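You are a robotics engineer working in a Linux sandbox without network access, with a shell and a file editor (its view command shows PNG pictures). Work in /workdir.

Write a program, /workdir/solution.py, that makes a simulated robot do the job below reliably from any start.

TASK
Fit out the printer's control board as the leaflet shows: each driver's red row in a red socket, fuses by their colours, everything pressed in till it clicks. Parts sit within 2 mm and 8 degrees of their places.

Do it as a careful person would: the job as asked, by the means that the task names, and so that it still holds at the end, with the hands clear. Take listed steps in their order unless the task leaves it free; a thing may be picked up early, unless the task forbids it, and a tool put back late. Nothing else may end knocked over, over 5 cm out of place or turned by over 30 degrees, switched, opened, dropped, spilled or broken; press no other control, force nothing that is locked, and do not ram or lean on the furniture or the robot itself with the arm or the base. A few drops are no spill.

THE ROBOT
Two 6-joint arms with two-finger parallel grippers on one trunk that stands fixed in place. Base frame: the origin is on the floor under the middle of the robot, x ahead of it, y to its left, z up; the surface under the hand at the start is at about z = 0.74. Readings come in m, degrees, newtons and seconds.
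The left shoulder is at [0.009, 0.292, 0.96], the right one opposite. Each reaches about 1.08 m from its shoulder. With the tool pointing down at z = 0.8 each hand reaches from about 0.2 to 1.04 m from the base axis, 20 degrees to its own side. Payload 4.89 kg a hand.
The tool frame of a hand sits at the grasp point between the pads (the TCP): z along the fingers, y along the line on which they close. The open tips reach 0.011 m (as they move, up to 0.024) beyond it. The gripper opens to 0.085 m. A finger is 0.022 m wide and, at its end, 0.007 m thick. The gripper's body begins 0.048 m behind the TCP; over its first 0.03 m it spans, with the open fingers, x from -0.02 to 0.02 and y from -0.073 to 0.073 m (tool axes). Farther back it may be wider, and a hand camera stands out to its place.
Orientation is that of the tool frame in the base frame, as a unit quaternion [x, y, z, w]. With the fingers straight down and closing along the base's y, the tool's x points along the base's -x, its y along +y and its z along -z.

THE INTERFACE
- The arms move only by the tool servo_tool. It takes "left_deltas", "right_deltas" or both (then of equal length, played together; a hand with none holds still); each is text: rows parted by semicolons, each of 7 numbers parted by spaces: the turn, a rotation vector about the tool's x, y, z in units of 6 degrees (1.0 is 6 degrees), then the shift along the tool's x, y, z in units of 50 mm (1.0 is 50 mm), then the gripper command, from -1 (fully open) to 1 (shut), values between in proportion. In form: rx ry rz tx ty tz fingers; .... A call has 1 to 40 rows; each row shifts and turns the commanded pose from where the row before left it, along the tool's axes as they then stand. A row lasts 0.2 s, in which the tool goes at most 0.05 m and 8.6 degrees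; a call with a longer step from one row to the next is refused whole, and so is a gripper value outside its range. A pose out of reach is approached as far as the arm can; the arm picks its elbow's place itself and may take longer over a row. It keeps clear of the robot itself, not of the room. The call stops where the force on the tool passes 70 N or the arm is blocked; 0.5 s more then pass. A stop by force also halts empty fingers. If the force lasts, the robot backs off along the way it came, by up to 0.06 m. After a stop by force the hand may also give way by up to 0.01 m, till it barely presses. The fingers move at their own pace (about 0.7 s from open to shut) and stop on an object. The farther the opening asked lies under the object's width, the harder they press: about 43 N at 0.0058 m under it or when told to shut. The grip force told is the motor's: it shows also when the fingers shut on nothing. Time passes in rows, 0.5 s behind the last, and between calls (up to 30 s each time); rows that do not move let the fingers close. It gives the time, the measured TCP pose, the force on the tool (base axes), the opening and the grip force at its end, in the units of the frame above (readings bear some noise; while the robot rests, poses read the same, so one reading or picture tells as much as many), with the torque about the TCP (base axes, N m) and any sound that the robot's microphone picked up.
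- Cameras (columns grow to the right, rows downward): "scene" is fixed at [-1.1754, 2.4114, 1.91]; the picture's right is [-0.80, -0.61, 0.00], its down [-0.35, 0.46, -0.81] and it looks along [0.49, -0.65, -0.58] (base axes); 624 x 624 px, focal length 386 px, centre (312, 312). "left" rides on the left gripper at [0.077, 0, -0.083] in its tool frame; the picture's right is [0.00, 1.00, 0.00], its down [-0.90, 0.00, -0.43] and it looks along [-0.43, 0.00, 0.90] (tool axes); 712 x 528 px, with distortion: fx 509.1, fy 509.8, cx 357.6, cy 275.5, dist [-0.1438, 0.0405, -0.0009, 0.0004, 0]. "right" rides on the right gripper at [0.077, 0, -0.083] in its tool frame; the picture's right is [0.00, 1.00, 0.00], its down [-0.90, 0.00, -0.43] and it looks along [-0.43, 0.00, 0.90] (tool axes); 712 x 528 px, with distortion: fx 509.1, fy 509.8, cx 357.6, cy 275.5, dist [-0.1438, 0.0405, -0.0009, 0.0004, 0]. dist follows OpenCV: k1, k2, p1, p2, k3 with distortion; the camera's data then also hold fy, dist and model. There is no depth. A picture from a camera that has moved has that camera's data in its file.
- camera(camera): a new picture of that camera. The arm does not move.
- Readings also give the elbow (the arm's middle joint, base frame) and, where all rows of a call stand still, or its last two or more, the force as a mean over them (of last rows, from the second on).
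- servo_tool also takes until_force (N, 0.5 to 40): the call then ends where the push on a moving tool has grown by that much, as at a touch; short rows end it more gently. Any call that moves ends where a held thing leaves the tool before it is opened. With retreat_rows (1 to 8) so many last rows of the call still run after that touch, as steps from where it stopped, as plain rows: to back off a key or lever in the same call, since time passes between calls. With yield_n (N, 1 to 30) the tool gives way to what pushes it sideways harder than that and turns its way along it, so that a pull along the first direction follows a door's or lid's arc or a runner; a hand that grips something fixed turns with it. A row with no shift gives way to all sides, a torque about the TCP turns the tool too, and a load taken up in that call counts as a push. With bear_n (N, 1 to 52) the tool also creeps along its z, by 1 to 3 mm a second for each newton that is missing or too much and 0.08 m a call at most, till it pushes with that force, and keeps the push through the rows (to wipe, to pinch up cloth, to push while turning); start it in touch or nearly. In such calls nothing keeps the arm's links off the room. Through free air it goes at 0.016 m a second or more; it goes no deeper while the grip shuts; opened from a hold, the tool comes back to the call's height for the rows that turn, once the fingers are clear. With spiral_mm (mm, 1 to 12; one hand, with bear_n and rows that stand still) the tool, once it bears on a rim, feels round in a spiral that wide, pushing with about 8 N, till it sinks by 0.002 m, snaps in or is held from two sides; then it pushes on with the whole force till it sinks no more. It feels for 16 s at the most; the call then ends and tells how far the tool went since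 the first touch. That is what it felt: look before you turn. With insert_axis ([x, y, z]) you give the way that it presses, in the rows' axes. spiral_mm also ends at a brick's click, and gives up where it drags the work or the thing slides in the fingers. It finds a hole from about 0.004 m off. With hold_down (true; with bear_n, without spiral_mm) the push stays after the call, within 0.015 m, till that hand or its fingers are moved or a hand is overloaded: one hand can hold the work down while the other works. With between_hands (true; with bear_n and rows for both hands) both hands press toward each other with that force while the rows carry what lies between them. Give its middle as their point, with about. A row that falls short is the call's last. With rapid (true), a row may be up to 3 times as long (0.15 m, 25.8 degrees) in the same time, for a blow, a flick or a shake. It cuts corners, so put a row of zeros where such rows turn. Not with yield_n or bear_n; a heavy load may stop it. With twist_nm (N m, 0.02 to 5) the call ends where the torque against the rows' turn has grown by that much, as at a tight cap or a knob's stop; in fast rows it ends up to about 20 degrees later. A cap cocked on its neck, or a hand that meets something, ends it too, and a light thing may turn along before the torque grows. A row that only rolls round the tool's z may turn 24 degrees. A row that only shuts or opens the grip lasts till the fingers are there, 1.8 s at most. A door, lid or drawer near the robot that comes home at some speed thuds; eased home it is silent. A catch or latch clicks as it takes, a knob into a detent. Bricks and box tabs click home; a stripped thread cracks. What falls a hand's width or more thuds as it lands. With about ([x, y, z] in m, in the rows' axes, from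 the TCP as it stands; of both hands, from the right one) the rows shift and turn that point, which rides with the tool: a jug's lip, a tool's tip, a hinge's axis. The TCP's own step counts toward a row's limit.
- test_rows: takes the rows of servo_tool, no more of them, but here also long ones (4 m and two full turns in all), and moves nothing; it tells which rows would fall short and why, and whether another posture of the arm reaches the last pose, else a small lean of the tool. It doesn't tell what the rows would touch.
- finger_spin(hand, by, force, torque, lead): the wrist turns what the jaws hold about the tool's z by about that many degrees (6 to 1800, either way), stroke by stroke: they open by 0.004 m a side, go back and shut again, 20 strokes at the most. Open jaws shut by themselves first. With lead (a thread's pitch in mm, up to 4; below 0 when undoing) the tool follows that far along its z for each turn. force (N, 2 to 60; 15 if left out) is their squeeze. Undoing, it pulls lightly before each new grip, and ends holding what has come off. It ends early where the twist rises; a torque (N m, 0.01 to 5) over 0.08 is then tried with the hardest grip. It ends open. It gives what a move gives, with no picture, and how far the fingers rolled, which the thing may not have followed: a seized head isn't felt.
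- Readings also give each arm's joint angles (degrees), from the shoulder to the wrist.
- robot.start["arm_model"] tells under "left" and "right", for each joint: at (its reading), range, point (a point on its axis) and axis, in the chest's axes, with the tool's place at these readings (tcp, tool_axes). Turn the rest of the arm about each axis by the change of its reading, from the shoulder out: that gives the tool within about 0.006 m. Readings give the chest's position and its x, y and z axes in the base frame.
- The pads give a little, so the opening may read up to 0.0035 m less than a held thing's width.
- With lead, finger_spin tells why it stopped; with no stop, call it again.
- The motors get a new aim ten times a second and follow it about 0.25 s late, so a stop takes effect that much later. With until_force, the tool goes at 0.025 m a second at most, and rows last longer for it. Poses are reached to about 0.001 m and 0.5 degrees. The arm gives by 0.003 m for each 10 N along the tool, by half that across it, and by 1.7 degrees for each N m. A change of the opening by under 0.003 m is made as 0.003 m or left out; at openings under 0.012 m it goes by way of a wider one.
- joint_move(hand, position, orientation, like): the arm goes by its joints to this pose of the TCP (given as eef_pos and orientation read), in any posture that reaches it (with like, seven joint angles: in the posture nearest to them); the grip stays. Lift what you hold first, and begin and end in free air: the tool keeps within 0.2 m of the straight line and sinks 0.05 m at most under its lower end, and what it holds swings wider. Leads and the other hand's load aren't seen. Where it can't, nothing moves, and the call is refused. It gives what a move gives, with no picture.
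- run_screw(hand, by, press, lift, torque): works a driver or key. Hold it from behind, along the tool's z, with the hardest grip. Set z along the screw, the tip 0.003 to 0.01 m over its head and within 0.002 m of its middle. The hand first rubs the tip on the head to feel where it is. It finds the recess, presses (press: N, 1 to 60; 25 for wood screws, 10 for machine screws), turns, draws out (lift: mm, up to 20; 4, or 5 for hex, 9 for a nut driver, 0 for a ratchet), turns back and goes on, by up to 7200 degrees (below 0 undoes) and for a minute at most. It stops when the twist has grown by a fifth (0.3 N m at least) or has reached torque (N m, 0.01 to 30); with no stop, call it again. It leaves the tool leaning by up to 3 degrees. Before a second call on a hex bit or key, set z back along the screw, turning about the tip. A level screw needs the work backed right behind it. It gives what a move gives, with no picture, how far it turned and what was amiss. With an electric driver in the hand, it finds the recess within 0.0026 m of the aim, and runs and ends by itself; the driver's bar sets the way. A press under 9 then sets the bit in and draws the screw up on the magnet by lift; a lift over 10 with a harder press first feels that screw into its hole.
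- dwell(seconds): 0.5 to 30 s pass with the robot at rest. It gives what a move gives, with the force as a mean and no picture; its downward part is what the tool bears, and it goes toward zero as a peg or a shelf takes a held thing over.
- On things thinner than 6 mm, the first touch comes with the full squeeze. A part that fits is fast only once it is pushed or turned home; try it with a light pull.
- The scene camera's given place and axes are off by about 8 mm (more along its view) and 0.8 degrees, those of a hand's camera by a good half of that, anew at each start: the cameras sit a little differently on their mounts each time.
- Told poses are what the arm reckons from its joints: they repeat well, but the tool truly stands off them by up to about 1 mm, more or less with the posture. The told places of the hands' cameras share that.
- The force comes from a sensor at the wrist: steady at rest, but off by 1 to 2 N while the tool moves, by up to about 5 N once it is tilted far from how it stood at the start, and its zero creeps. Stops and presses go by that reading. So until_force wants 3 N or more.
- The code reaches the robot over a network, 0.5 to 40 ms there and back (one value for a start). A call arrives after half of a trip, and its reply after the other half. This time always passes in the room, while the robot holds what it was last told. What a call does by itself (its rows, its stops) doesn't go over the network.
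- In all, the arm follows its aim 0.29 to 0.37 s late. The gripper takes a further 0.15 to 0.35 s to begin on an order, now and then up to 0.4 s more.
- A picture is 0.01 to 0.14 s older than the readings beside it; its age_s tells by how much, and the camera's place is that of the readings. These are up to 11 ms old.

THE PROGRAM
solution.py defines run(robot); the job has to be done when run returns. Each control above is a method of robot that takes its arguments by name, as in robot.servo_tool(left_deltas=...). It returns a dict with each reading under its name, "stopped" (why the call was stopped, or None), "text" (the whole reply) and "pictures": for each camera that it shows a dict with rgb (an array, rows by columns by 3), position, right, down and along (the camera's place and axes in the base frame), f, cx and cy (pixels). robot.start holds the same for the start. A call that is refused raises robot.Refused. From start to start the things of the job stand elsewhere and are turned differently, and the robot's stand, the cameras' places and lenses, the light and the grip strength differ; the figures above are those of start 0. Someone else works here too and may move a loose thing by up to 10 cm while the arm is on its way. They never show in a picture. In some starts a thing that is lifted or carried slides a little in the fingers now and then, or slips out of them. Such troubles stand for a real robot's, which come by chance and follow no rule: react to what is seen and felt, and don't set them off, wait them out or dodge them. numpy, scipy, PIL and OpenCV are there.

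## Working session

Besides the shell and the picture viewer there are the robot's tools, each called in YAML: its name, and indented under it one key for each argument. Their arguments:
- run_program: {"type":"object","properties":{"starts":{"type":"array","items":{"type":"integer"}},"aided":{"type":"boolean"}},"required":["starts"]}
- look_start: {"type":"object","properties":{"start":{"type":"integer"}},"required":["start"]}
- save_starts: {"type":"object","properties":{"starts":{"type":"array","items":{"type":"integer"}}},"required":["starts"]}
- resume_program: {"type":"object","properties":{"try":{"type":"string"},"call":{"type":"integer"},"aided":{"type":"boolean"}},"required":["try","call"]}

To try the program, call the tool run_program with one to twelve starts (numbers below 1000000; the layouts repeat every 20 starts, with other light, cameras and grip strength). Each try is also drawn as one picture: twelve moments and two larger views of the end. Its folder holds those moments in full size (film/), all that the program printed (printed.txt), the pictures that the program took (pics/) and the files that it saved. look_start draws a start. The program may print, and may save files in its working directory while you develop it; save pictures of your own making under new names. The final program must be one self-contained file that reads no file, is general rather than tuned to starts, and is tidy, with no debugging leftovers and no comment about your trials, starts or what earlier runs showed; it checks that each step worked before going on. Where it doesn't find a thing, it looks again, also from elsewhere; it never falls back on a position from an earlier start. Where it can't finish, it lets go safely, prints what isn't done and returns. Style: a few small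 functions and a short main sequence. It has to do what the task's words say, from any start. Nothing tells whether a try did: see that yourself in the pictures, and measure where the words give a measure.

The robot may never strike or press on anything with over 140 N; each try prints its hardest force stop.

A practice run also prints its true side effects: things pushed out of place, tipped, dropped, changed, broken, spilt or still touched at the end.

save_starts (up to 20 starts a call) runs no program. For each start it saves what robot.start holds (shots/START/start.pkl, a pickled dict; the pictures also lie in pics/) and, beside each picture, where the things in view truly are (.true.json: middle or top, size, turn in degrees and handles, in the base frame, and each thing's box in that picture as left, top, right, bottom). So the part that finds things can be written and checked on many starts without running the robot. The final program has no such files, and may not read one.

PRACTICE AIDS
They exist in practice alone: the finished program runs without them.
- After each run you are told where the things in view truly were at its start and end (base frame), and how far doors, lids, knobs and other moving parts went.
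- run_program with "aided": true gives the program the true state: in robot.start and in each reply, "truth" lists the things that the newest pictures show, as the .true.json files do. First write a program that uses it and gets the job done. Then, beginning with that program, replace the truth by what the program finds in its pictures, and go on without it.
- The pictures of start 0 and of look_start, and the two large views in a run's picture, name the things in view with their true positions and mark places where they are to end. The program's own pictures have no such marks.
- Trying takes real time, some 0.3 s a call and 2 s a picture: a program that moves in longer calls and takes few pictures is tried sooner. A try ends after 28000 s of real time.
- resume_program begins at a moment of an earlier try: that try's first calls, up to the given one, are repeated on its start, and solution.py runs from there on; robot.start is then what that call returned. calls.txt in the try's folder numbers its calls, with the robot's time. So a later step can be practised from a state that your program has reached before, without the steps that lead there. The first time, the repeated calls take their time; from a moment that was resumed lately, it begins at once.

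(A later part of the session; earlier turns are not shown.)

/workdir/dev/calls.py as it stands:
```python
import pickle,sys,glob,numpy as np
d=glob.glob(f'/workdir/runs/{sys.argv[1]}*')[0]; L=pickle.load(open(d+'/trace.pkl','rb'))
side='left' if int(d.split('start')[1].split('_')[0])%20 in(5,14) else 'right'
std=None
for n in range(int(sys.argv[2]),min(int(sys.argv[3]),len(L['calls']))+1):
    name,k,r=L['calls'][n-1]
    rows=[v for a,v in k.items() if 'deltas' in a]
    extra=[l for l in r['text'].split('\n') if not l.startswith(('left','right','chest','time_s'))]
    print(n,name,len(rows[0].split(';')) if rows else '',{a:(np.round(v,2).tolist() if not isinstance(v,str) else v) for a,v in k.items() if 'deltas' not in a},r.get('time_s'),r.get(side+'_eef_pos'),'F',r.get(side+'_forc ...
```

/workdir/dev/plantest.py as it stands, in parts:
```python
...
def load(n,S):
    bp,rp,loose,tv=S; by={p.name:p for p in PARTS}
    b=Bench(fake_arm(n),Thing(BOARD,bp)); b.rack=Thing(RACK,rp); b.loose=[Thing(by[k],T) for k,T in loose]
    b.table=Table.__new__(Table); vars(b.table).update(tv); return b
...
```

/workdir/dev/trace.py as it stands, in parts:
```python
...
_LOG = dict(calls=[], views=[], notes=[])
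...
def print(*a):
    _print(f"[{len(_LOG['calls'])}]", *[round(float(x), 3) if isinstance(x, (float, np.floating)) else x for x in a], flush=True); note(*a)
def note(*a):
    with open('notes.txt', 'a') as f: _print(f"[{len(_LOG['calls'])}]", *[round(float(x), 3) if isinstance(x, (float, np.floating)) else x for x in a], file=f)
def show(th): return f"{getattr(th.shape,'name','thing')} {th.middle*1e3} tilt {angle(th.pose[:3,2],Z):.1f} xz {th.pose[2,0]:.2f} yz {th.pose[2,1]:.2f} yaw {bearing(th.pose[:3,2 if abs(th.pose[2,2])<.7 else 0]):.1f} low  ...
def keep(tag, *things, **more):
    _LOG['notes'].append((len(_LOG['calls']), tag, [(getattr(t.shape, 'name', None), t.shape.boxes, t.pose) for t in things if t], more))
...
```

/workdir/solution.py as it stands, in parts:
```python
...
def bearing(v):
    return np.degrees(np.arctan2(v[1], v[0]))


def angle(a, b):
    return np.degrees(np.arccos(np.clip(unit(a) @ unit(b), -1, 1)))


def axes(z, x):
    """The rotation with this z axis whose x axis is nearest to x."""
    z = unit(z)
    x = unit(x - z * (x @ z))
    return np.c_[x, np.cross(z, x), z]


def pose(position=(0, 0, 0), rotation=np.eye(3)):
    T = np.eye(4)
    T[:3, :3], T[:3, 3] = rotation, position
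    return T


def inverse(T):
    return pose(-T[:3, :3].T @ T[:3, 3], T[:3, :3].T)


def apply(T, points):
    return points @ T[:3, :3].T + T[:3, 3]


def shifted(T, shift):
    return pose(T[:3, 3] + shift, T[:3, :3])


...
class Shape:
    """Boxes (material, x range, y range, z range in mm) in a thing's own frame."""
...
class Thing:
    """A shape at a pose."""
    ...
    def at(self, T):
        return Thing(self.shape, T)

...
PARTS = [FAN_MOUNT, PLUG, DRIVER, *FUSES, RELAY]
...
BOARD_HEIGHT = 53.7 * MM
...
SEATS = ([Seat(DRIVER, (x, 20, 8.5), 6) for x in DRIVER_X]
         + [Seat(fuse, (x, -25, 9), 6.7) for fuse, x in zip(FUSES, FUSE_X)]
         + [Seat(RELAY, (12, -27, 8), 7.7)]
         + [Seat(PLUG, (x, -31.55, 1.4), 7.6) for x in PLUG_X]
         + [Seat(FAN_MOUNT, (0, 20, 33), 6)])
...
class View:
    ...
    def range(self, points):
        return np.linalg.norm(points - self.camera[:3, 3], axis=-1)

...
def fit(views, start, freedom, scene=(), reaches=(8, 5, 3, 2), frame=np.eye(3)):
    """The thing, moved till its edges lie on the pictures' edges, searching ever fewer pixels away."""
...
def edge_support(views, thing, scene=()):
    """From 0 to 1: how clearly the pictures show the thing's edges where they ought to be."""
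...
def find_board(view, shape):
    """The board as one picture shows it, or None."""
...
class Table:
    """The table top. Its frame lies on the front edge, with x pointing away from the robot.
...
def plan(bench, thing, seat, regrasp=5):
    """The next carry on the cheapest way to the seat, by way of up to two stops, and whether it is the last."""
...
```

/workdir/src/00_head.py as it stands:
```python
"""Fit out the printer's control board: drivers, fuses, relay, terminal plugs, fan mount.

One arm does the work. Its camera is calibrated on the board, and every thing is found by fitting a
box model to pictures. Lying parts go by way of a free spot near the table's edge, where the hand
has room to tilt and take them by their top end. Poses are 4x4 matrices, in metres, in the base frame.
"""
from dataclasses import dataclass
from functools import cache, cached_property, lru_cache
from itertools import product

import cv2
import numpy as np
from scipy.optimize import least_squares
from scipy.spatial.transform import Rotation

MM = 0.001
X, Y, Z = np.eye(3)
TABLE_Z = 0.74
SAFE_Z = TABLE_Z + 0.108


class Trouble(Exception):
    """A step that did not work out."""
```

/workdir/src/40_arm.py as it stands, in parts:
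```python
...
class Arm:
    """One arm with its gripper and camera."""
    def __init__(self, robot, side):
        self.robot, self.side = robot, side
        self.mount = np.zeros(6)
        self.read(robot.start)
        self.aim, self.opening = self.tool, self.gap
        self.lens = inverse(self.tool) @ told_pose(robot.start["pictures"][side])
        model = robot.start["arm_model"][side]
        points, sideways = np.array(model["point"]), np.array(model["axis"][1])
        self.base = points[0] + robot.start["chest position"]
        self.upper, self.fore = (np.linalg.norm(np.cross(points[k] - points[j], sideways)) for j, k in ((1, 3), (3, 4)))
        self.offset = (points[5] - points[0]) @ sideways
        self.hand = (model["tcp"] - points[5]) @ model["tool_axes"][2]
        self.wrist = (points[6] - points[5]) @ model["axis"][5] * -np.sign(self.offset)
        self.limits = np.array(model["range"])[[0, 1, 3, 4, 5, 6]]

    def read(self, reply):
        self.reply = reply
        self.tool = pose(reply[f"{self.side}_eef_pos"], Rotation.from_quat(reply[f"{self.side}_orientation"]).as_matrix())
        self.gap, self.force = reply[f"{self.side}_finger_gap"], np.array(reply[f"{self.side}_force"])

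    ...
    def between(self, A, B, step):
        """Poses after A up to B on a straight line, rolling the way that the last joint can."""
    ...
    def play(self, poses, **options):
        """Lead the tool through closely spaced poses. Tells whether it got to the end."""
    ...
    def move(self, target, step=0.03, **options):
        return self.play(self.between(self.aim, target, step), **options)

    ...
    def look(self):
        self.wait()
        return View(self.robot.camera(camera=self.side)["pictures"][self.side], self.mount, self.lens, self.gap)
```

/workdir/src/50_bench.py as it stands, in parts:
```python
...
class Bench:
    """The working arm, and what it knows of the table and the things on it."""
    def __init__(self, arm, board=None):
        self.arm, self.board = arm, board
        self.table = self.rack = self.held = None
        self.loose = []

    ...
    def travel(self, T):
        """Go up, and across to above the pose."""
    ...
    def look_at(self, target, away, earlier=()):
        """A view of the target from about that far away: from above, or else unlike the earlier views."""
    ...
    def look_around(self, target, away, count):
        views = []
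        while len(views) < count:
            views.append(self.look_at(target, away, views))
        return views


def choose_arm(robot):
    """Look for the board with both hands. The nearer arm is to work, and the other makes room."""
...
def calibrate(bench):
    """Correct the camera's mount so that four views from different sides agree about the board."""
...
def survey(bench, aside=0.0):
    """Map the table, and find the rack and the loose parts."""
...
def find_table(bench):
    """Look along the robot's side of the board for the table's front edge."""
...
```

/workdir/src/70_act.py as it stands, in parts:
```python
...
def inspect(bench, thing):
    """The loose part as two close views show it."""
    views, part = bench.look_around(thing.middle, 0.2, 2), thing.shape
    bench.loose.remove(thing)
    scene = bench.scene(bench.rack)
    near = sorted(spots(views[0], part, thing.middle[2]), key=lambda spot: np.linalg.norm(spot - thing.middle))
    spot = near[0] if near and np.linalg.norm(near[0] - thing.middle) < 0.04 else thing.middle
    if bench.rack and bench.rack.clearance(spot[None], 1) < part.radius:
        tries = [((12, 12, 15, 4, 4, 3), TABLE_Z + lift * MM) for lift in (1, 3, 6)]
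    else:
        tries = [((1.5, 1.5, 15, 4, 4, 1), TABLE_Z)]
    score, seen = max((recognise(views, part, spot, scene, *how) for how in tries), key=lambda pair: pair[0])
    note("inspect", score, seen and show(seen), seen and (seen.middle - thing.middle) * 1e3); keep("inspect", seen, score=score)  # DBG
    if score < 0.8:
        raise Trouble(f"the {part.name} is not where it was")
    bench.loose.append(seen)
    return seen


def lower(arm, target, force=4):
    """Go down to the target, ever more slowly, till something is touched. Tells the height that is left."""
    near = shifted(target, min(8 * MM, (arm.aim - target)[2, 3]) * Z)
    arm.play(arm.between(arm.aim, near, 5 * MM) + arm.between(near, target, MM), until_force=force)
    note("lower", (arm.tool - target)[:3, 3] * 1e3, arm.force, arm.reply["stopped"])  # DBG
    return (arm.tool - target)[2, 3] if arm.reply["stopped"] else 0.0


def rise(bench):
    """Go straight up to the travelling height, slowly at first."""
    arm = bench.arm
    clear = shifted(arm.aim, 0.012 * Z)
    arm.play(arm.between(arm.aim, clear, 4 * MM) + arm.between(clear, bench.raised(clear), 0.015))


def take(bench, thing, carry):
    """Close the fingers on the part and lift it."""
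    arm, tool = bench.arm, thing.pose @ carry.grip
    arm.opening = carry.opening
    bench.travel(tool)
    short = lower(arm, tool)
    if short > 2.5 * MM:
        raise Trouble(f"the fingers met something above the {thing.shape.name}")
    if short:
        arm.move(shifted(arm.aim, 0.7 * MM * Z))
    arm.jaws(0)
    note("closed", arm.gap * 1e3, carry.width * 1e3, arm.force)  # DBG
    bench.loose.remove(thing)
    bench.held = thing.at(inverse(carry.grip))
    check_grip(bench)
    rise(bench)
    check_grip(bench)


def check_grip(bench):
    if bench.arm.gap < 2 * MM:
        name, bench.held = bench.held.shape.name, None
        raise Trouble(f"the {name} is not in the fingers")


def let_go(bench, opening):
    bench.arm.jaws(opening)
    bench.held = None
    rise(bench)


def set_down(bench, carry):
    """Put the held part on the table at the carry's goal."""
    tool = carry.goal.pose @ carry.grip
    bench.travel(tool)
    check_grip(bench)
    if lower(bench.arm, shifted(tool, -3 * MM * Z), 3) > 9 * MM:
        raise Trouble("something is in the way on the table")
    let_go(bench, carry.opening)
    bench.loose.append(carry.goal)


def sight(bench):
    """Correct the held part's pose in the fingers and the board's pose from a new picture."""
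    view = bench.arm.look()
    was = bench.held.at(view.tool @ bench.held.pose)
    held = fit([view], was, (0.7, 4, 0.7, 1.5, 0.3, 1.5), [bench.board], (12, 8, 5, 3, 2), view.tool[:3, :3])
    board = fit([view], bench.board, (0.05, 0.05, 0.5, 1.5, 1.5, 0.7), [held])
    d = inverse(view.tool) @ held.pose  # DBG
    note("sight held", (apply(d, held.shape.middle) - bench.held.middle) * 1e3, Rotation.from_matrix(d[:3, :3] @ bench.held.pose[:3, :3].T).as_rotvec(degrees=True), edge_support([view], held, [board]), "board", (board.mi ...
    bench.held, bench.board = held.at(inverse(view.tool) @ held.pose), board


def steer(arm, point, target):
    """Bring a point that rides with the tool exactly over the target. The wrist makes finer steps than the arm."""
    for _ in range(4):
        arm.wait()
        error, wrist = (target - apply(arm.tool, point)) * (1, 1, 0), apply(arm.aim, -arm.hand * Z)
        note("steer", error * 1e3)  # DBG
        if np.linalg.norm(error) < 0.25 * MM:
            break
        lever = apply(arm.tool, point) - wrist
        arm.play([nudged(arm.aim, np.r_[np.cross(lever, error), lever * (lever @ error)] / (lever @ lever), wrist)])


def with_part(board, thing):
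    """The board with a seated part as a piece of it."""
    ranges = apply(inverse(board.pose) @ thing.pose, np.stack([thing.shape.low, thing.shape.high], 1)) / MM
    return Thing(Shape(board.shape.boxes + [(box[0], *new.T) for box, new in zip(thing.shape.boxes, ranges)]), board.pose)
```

```bash
cd /workdir
python3 - <<'E'
s=open('src/40_arm.py').read()
s=s.replace('''        self.mount = np.zeros(6)
''','''        self.mount, self.clicks = np.zeros(6), 0
''').replace('''        self.reply = reply
''','''        self.reply = reply
        self.clicks += any(sound in str(reply.get("heard")) for sound in ("snap", "click"))
''')
open('src/40_arm.py','w').write(s)

s=open('src/70_act.py').read()
s=s.replace("    bench.loose.append(seen)\n","    bench.loose.insert(0, seen)\n").replace("    bench.loose.append(carry.goal)\n","    bench.loose.insert(0, carry.goal)\n")
s=s.replace('''    bench.held = thing.at(inverse(carry.grip))
''','''    bench.held, bench.way_back = thing.at(inverse(carry.grip)), replace(carry, goal=thing)
''')
s=s[:s.index("def sight")]+'''def sight(bench):
    """Correct the held part's pose in the fingers, and the board's pose, from a new picture."""
    view = bench.arm.look()
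    check_grip(bench)
    held = bench.held.at(view.tool @ bench.held.pose)
    held = fit([view], held, (0.7, 4, 0.7, 1.5, 0.3, 1.5), [bench.board], (12, 8, 5, 3, 2), view.tool[:3, :3])
    board = fit([view], bench.board, (0.05, 0.05, 0.5, 1.5, 1.5, 0.7), [held])
    d = inverse(view.tool) @ held.pose  # DBG
    note("sight held", (apply(d, held.shape.middle) - bench.held.middle) * 1e3, Rotation.from_matrix(d[:3, :3] @ bench.held.pose[:3, :3].T).as_rotvec(degrees=True), edge_support([view], held, [board]), "board", (board.middle - bench.board.middle) * 1e3, bearing(board.pose[:3, 0]) - bearing(bench.board.pose[:3, 0]), edge_support([view], board, [held])); keep("sight", held, board)  # DBG
    if edge_support([view], board, [held]) < 0.3:
        raise Trouble("the board is not where it was")
    if edge_support([view], held, [board]) < 0.35:
        raise Trouble(f"the {held.shape.name} has shifted in the fingers")
    bench.held, bench.board = held.at(inverse(view.tool) @ held.pose), board


def steer(arm, target, point):
    """Hop till a point of the tool stands right over its place: the arm ignores steps under a millimetre."""
    aim = target
    for _ in range(6):
        arm.play(arm.between(arm.aim, shifted(aim, 3 * MM * Z), 4 * MM) + [aim])
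        error = (apply(target, point) - apply(arm.tool, point)) * (1, 1, 0)
        note("steer", error * 1e3)  # DBG
        if np.linalg.norm(error) < 0.3 * MM:
            break
        aim = shifted(arm.aim, 0.8 * error)


def press(arm, clicks):
    """Push straight down, ever harder, till there has been one more click than given."""
    for force in (15, 25, 35, 45, 52):
        if arm.clicks == clicks:
            arm.play([arm.aim] * 4, bear_n=force, insert_axis=[-float(value) for value in arm.tool[2, :3]])
            note("press", force, arm.tool[:3, 3] * 1e3, arm.force, arm.reply.get("heard"))  # DBG
    return arm.clicks > clicks


def insert(bench, seat, carry):
    """Lead the held part into its seat and press it home."""
    arm, home, clicks = bench.arm, inverse(bench.board.pose) @ carry.goal.pose, bench.arm.clicks

    def over(height):
        return shifted(bench.board.pose @ home, (seat.depth + height) * MM * Z) @ inverse(bench.held.pose)

    def state(tag):  # DBG
        d = inverse(bench.board.pose @ home) @ arm.tool @ bench.held.pose  # DBG
        tr = [t for t in arm.reply.get('truth', []) if np.linalg.norm(np.array(t['centre']) - apply(bench.board.pose @ home, seat.part.middle)) < 0.015 and 'unit' not in t['name']]  # DBG
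        note(tag, d[:3, 3] * 1e3, Rotation.from_matrix(d[:3, :3]).as_rotvec(degrees=True), arm.force, round(arm.gap * 1e3, 1), arm.reply.get('heard'), [(t['centre'], t['yaw'], t['tilt']) for t in tr])  # DBG
    bench.travel(over(0))
    sight(bench)
    for _ in range(3):
        arm.move(over(9), 4 * MM, until_force=5)
        sight(bench)
        steer(arm, over(2.5), apply(bench.held.pose, seat.part.low[:, 2].min() * Z))
        state("steered")  # DBG
        lower(arm, shifted(arm.aim, -(seat.depth + 4) * MM * Z), 6)
        state("touch")  # DBG
        if (arm.tool - over(-2))[2, 3] < 0:
            break
    else:
        raise Trouble(f"the {seat.part.name} does not go in")
    clicked = press(arm, clicks)
    state("pressed")  # DBG
    let_go(bench, carry.opening)
    bench.board = with_part(bench.board, carry.goal.at(bench.board.pose @ home))
    arm.look()  # DBG
    if not clicked: print("NO CLICK", seat.part.name)  # DBG


'''+s[s.index("def with_part"):]
open('src/70_act.py','w').write(s)
s=open('src/00_head.py').read()
s=s.replace("import dataclass","import dataclass, replace")
open('src/00_head.py','w').write(s)
s=open('src/50_bench.py').read()
s=s.replace("self.table = self.rack = self.held = None","self.table = self.rack = self.held = self.way_back = None")
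s+='''def locate_board(bench):
    """Find the board anew: it may have been moved."""
    for away, aside in ((0.3, 0), (0.42, 0), (0.42, 0.15), (0.42, -0.15)):
        view = bench.look_at(bench.board.middle + aside * bench.table.pose[:3, 1], away)
        if board := find_board(view, bench.board.shape):
            bench.board = level = board.at(pose([*board.pose[:2, 3], TABLE_Z + BOARD_HEIGHT], axes(Z, board.pose[:3, 0])))
            bench.board = fit(bench.look_around(level.pose[:3, 3], 0.25, 2), level, (0.05, 0.05, 2, 3, 3, 0.3))
            return
    raise Trouble("the board is not to be seen")


'''
open('src/50_bench.py','w').write(s)
E
cat > src/90_main.py <<'E'
# ---------------------------------------------------------------- the job

def empty_hand(bench):
    """Lift the hand, and put what it holds back where it was taken from."""
    rise(bench)
    if bench.held and bench.arm.gap > 2 * MM:
        set_down(bench, bench.way_back)
    bench.held = None


def fit_part(bench, seat):
    """Bring a part to the seat, carry by carry, and take stock anew after each mishap."""
    mishaps, stale = 0, False
    for _ in range(16):
        try:
            if stale:
                empty_hand(bench)
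                locate_board(bench)
                survey(bench, 0.06 * (mishaps % 3 - 1))
                stale = False
            checkpoint(bench, seat)  # DBG
            things = [thing for thing in bench.loose if thing.shape is seat.part]
            if not things:
                raise Trouble(f"there is no {seat.part.name} to be seen")
            thing = inspect(bench, things[0])
            carry, last = plan(bench, thing, seat)
            note('plan', carry.cost, carry.width * 1e3, angle((thing.pose @ carry.grip)[:3, 2], -Z), angle((carry.goal.pose @ carry.grip)[:3, 2], -Z), show(carry.goal))  # DBG
            take(bench, thing, carry)
            if last:
                insert(bench, seat, carry)
                return True
            set_down(bench, carry)
        except Trouble as trouble:
            print(f"{seat.part.name}: {trouble}")
            mishaps, stale = mishaps + 1, True
            if mishaps > 5:
                break
    empty_hand(bench)
    return False


def fit_all(bench, seats):
    for done, seat in enumerate(seats):
        if not fit_part(bench, seat):
            print("Not done:", ", ".join(seat.part.name for seat in seats[done:]))
            return
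    print("The board is fitted out.")


def run(robot):
    bench = choose_arm(robot)
    find_table(bench)
    calibrate(bench)
    survey(bench)
    fit_all(bench, SEATS)
E
cat >> dev/trace.py <<'E'
def checkpoint(bench, seat):
    import copy
    pack = lambda t: t and (getattr(t.shape, 'name', None), t.shape.boxes, t.pose)
    _LOG.setdefault('states', {})[len(_LOG['calls'])] = copy.deepcopy(dict(seat=SEATS.index(seat), board=pack(bench.board), rack=pack(bench.rack), loose=[pack(t) for t in bench.loose],
        table={k: v for k, v in vars(bench.table).items() if k != 'cells'}, arm={k: v for k, v in vars(bench.arm).items() if k not in ('robot', 'reply')}))
    note('== checkpoint', seat.part.name)
def restore(robot, S):
    by = {p.name: p for p in PARTS}; unpack = lambda t: t and Thing(by.get(t[0]) or Shape(t[1]), t[2])
    arm = Arm.__new__(Arm); vars(arm).update(S['arm']); arm.robot = robot; arm.reply = robot and robot.start
    bench = Bench(arm, unpack(S['board'])); bench.rack = unpack(S['rack']); bench.loose = [unpack(t) for t in S['loose']]
    bench.table = Table.__new__(Table); vars(bench.table).update(S['table'])
    return bench
E
cat > dev/mk.sh <<'E'
#!/bin/bash
# mk.sh [experiment.py] | mk.sh -r RUN CALL 'seat indices (python expr, optional)'
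cd /workdir
if [ "$1" = "-r" ]; then
python3 - "$2" "$3" "${4:-None}" > /tmp/exp.py <<'P'
import sys,pickle,glob,base64,zlib
S=pickle.load(open(glob.glob(f'/workdir/runs/{sys.argv[1]}*')[0]+'/trace.pkl','rb'))['states'][int(sys.argv[2])]
print(f'''def run(robot):
    import base64, zlib
    S = pickle.loads(zlib.decompress(base64.b64decode({base64.b64encode(zlib.compress(pickle.dumps(S)))!r})))
    fit_all(restore(robot, S), [SEATS[k] for k in {sys.argv[3]} or range(S["seat"], 12)])''')
P
set -- /tmp/exp.py
fi
cat src/[0-9]*.py $1 dev/trace.py > solution.py
python3 -c "import ast;ast.parse(open('solution.py').read())"
E
cat > dev/e4.py <<'E'
def run(robot):
    bench = choose_arm(robot)
    find_table(bench)
    calibrate(bench)
    survey(bench)
    for k in (0, 5, 6, 8, 9, 11): fit_part(bench, SEATS[k])
E
dev/mk.sh dev/e4.py
```

```text
(no output)
```

run_program:
  starts: [0]
  aided: true

```text
start 0: the program ran to its end; ended at 3192 s after 1455 calls; force stops 0; side effects: none; picture: runs/016_start0/film.png
truly, at the start (base frame, m): control unit middle [0.875, -0.177, 0.786], turned -94.0 degrees; stepper driver middle [0.713, -0.037, 0.747], turned 156.0 degrees; stepper driver middle [0.707, 0.043, 0.747], turned 89.0 degrees; stepper driver middle [0.778, -0.039, 0.747], turned -31.0 degrees; stepper driver middle [0.929, 0.033, 0.747], turned -46.0 degrees; stepper driver middle [0.751, 0.007, 0.747], turned -98.0 degrees; red fuse middle [0.939, -0.335, 0.742], turned -55.0 degrees; blue fuse middle [0.699, -0.391, 0.742], turned 91.0 degrees; yellow fuse middle [0.877, -0.451, 0.742], turned -150.0 degrees; relay middle [0.76, -0.448, 0.748], turned 125.0 degrees; terminal plug middle [0.704, -0.264, 0.746], turned 123.0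 degrees; terminal plug middle [0.643, -0.378, 0.746], turned -7.0 degrees; fan mount middle [0.681, -0.164, 0.747], turned 35.0 degrees; fuse rack middle [0.802, -0.32, 0.745], turned -90.0 degrees; red tape gun middle [0.816, 0.209, 0.769], turned 10.0 degrees
truly, at the end (base frame, m): control unit middle [0.874, -0.176, 0.786], turned -94.0 degrees; stepper driver middle [0.898, -0.121, 0.807], turned -94.0 degrees; stepper driver middle [0.707, 0.043, 0.747], turned 89.0 degrees; stepper driver middle [0.778, -0.039, 0.747], turned -31.0 degrees; stepper driver middle [0.929, 0.033, 0.747], turned -46.0 degrees; stepper driver middle [0.751, 0.007, 0.747], turned -98.0 degrees; red fuse middle [0.683, -0.064, 0.749], turned -91.0 degrees; blue fuse middle [0.605, 0.014, 0.742], turned -156.0 degrees; yellow fuse middle [0.877, -0.451, 0.742], turned -150.0 degrees; terminal plug middle [0.667, -0.484, 0.751], turned 90.0 degrees; terminal plug middle [0.665, -0.274, 0.751], turned 0.0 degrees; fan mount middle [0.894, -0.177, 0.833], turned 86.0 degrees; control board leaflet middle [1.083, -0.146, 0.873], turned -92.0 degrees; fuse rack middle [0.802, -0.32, 0.745], turned -90.0 degrees; red tape gun middle [0.816, 0.209, 0.769], turned 10.0 degrees; shipping carton left bottom flap middle [0.7, 0.625, 0.748], turned to 0.0 degrees (shut 90.0, open 0.0)
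truly, parts that move: shipping carton left bottom flap turns from 90 (shut) to 0 (open) degrees: 0 at the start, 0 to 0 on the way, 0 at the end; shipping carton front bottom flap turns from 90 (shut) to 0 (open) degrees: 0 at the start, 0 to 0 on the way, 0 at the end; shipping carton back bottom flap turns from 90 (shut) to 0 (open) degrees: 0 at the start, 0 to 0 on the way, 0 at the end; shipping carton back wall turns from 90 (shut) to 0 (open) degrees: 178 at the start, 178 to 178 on the way, 178 at the end; shipping carton back top flap turns from 90 (shut) to 0 (open) degrees: 0 at the start, 0 to 0 on the way, 0 at the end; shipping carton right bottom flap turns from 90 (shut) to 0 (open) degrees: -0 at the start, -0 to -0 on the way, -0 at the end; shipping carton right wall turns from 90 (shut) to 0 (open) degrees: 2 at the start, 2 to 2 on the way, 2 at the end; shipping carton right top flap turns from 90 (shut) to 0 (open) degrees: -0 at the start, -0 to -0 on the way, -0 at the end
[94] red fuse: the red fuse is not in the fingers
[134] red fuse: the way was blocked: stopped in row 14 (right hand): the held thing left the tool; the commanded pose is now the measured one
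[168] red fuse: there is no way to take hold of the red fuse
[202] red fuse: there is no way to take hold of the red fuse
[236] red fuse: there is no way to take hold of the red fuse
[279] red fuse: something is in the way on the table
[334] blue fuse: the blue fuse does not go in
[380] blue fuse: the way was blocked: stopped in row 15 (right hand): the held thing left the tool; the commanded pose is now the measured one
[425] blue fuse: the blue fuse is not in the fingers
[485] blue fuse: the blue fuse does not go in
[558] blue fuse: the blue fuse does not go in
[639] blue fuse: the blue fuse does not go in
[699] relay: the relay does not go in
[770] relay: the relay does not go in
[840] relay: the relay does not go in
[911] relay: the relay does not go in
[978] relay: the relay does not go in
[1050] relay: the relay does not go in
[1070] plug: the way was blocked: stopped in row 19 (right hand): the held thing left the tool; the commanded pose is now the measured one
[1153] plug: the plug does not go in
[1263] plug: the plug does not go in
[1336] plug: the plug does not go in
[1338] plug: the way was blocked: stopped in row 13 (right hand): the held thing left the tool; the commanded pose is now the measured one
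[1418] plug: the plug does not go in
[1455] cpu 570.967
```

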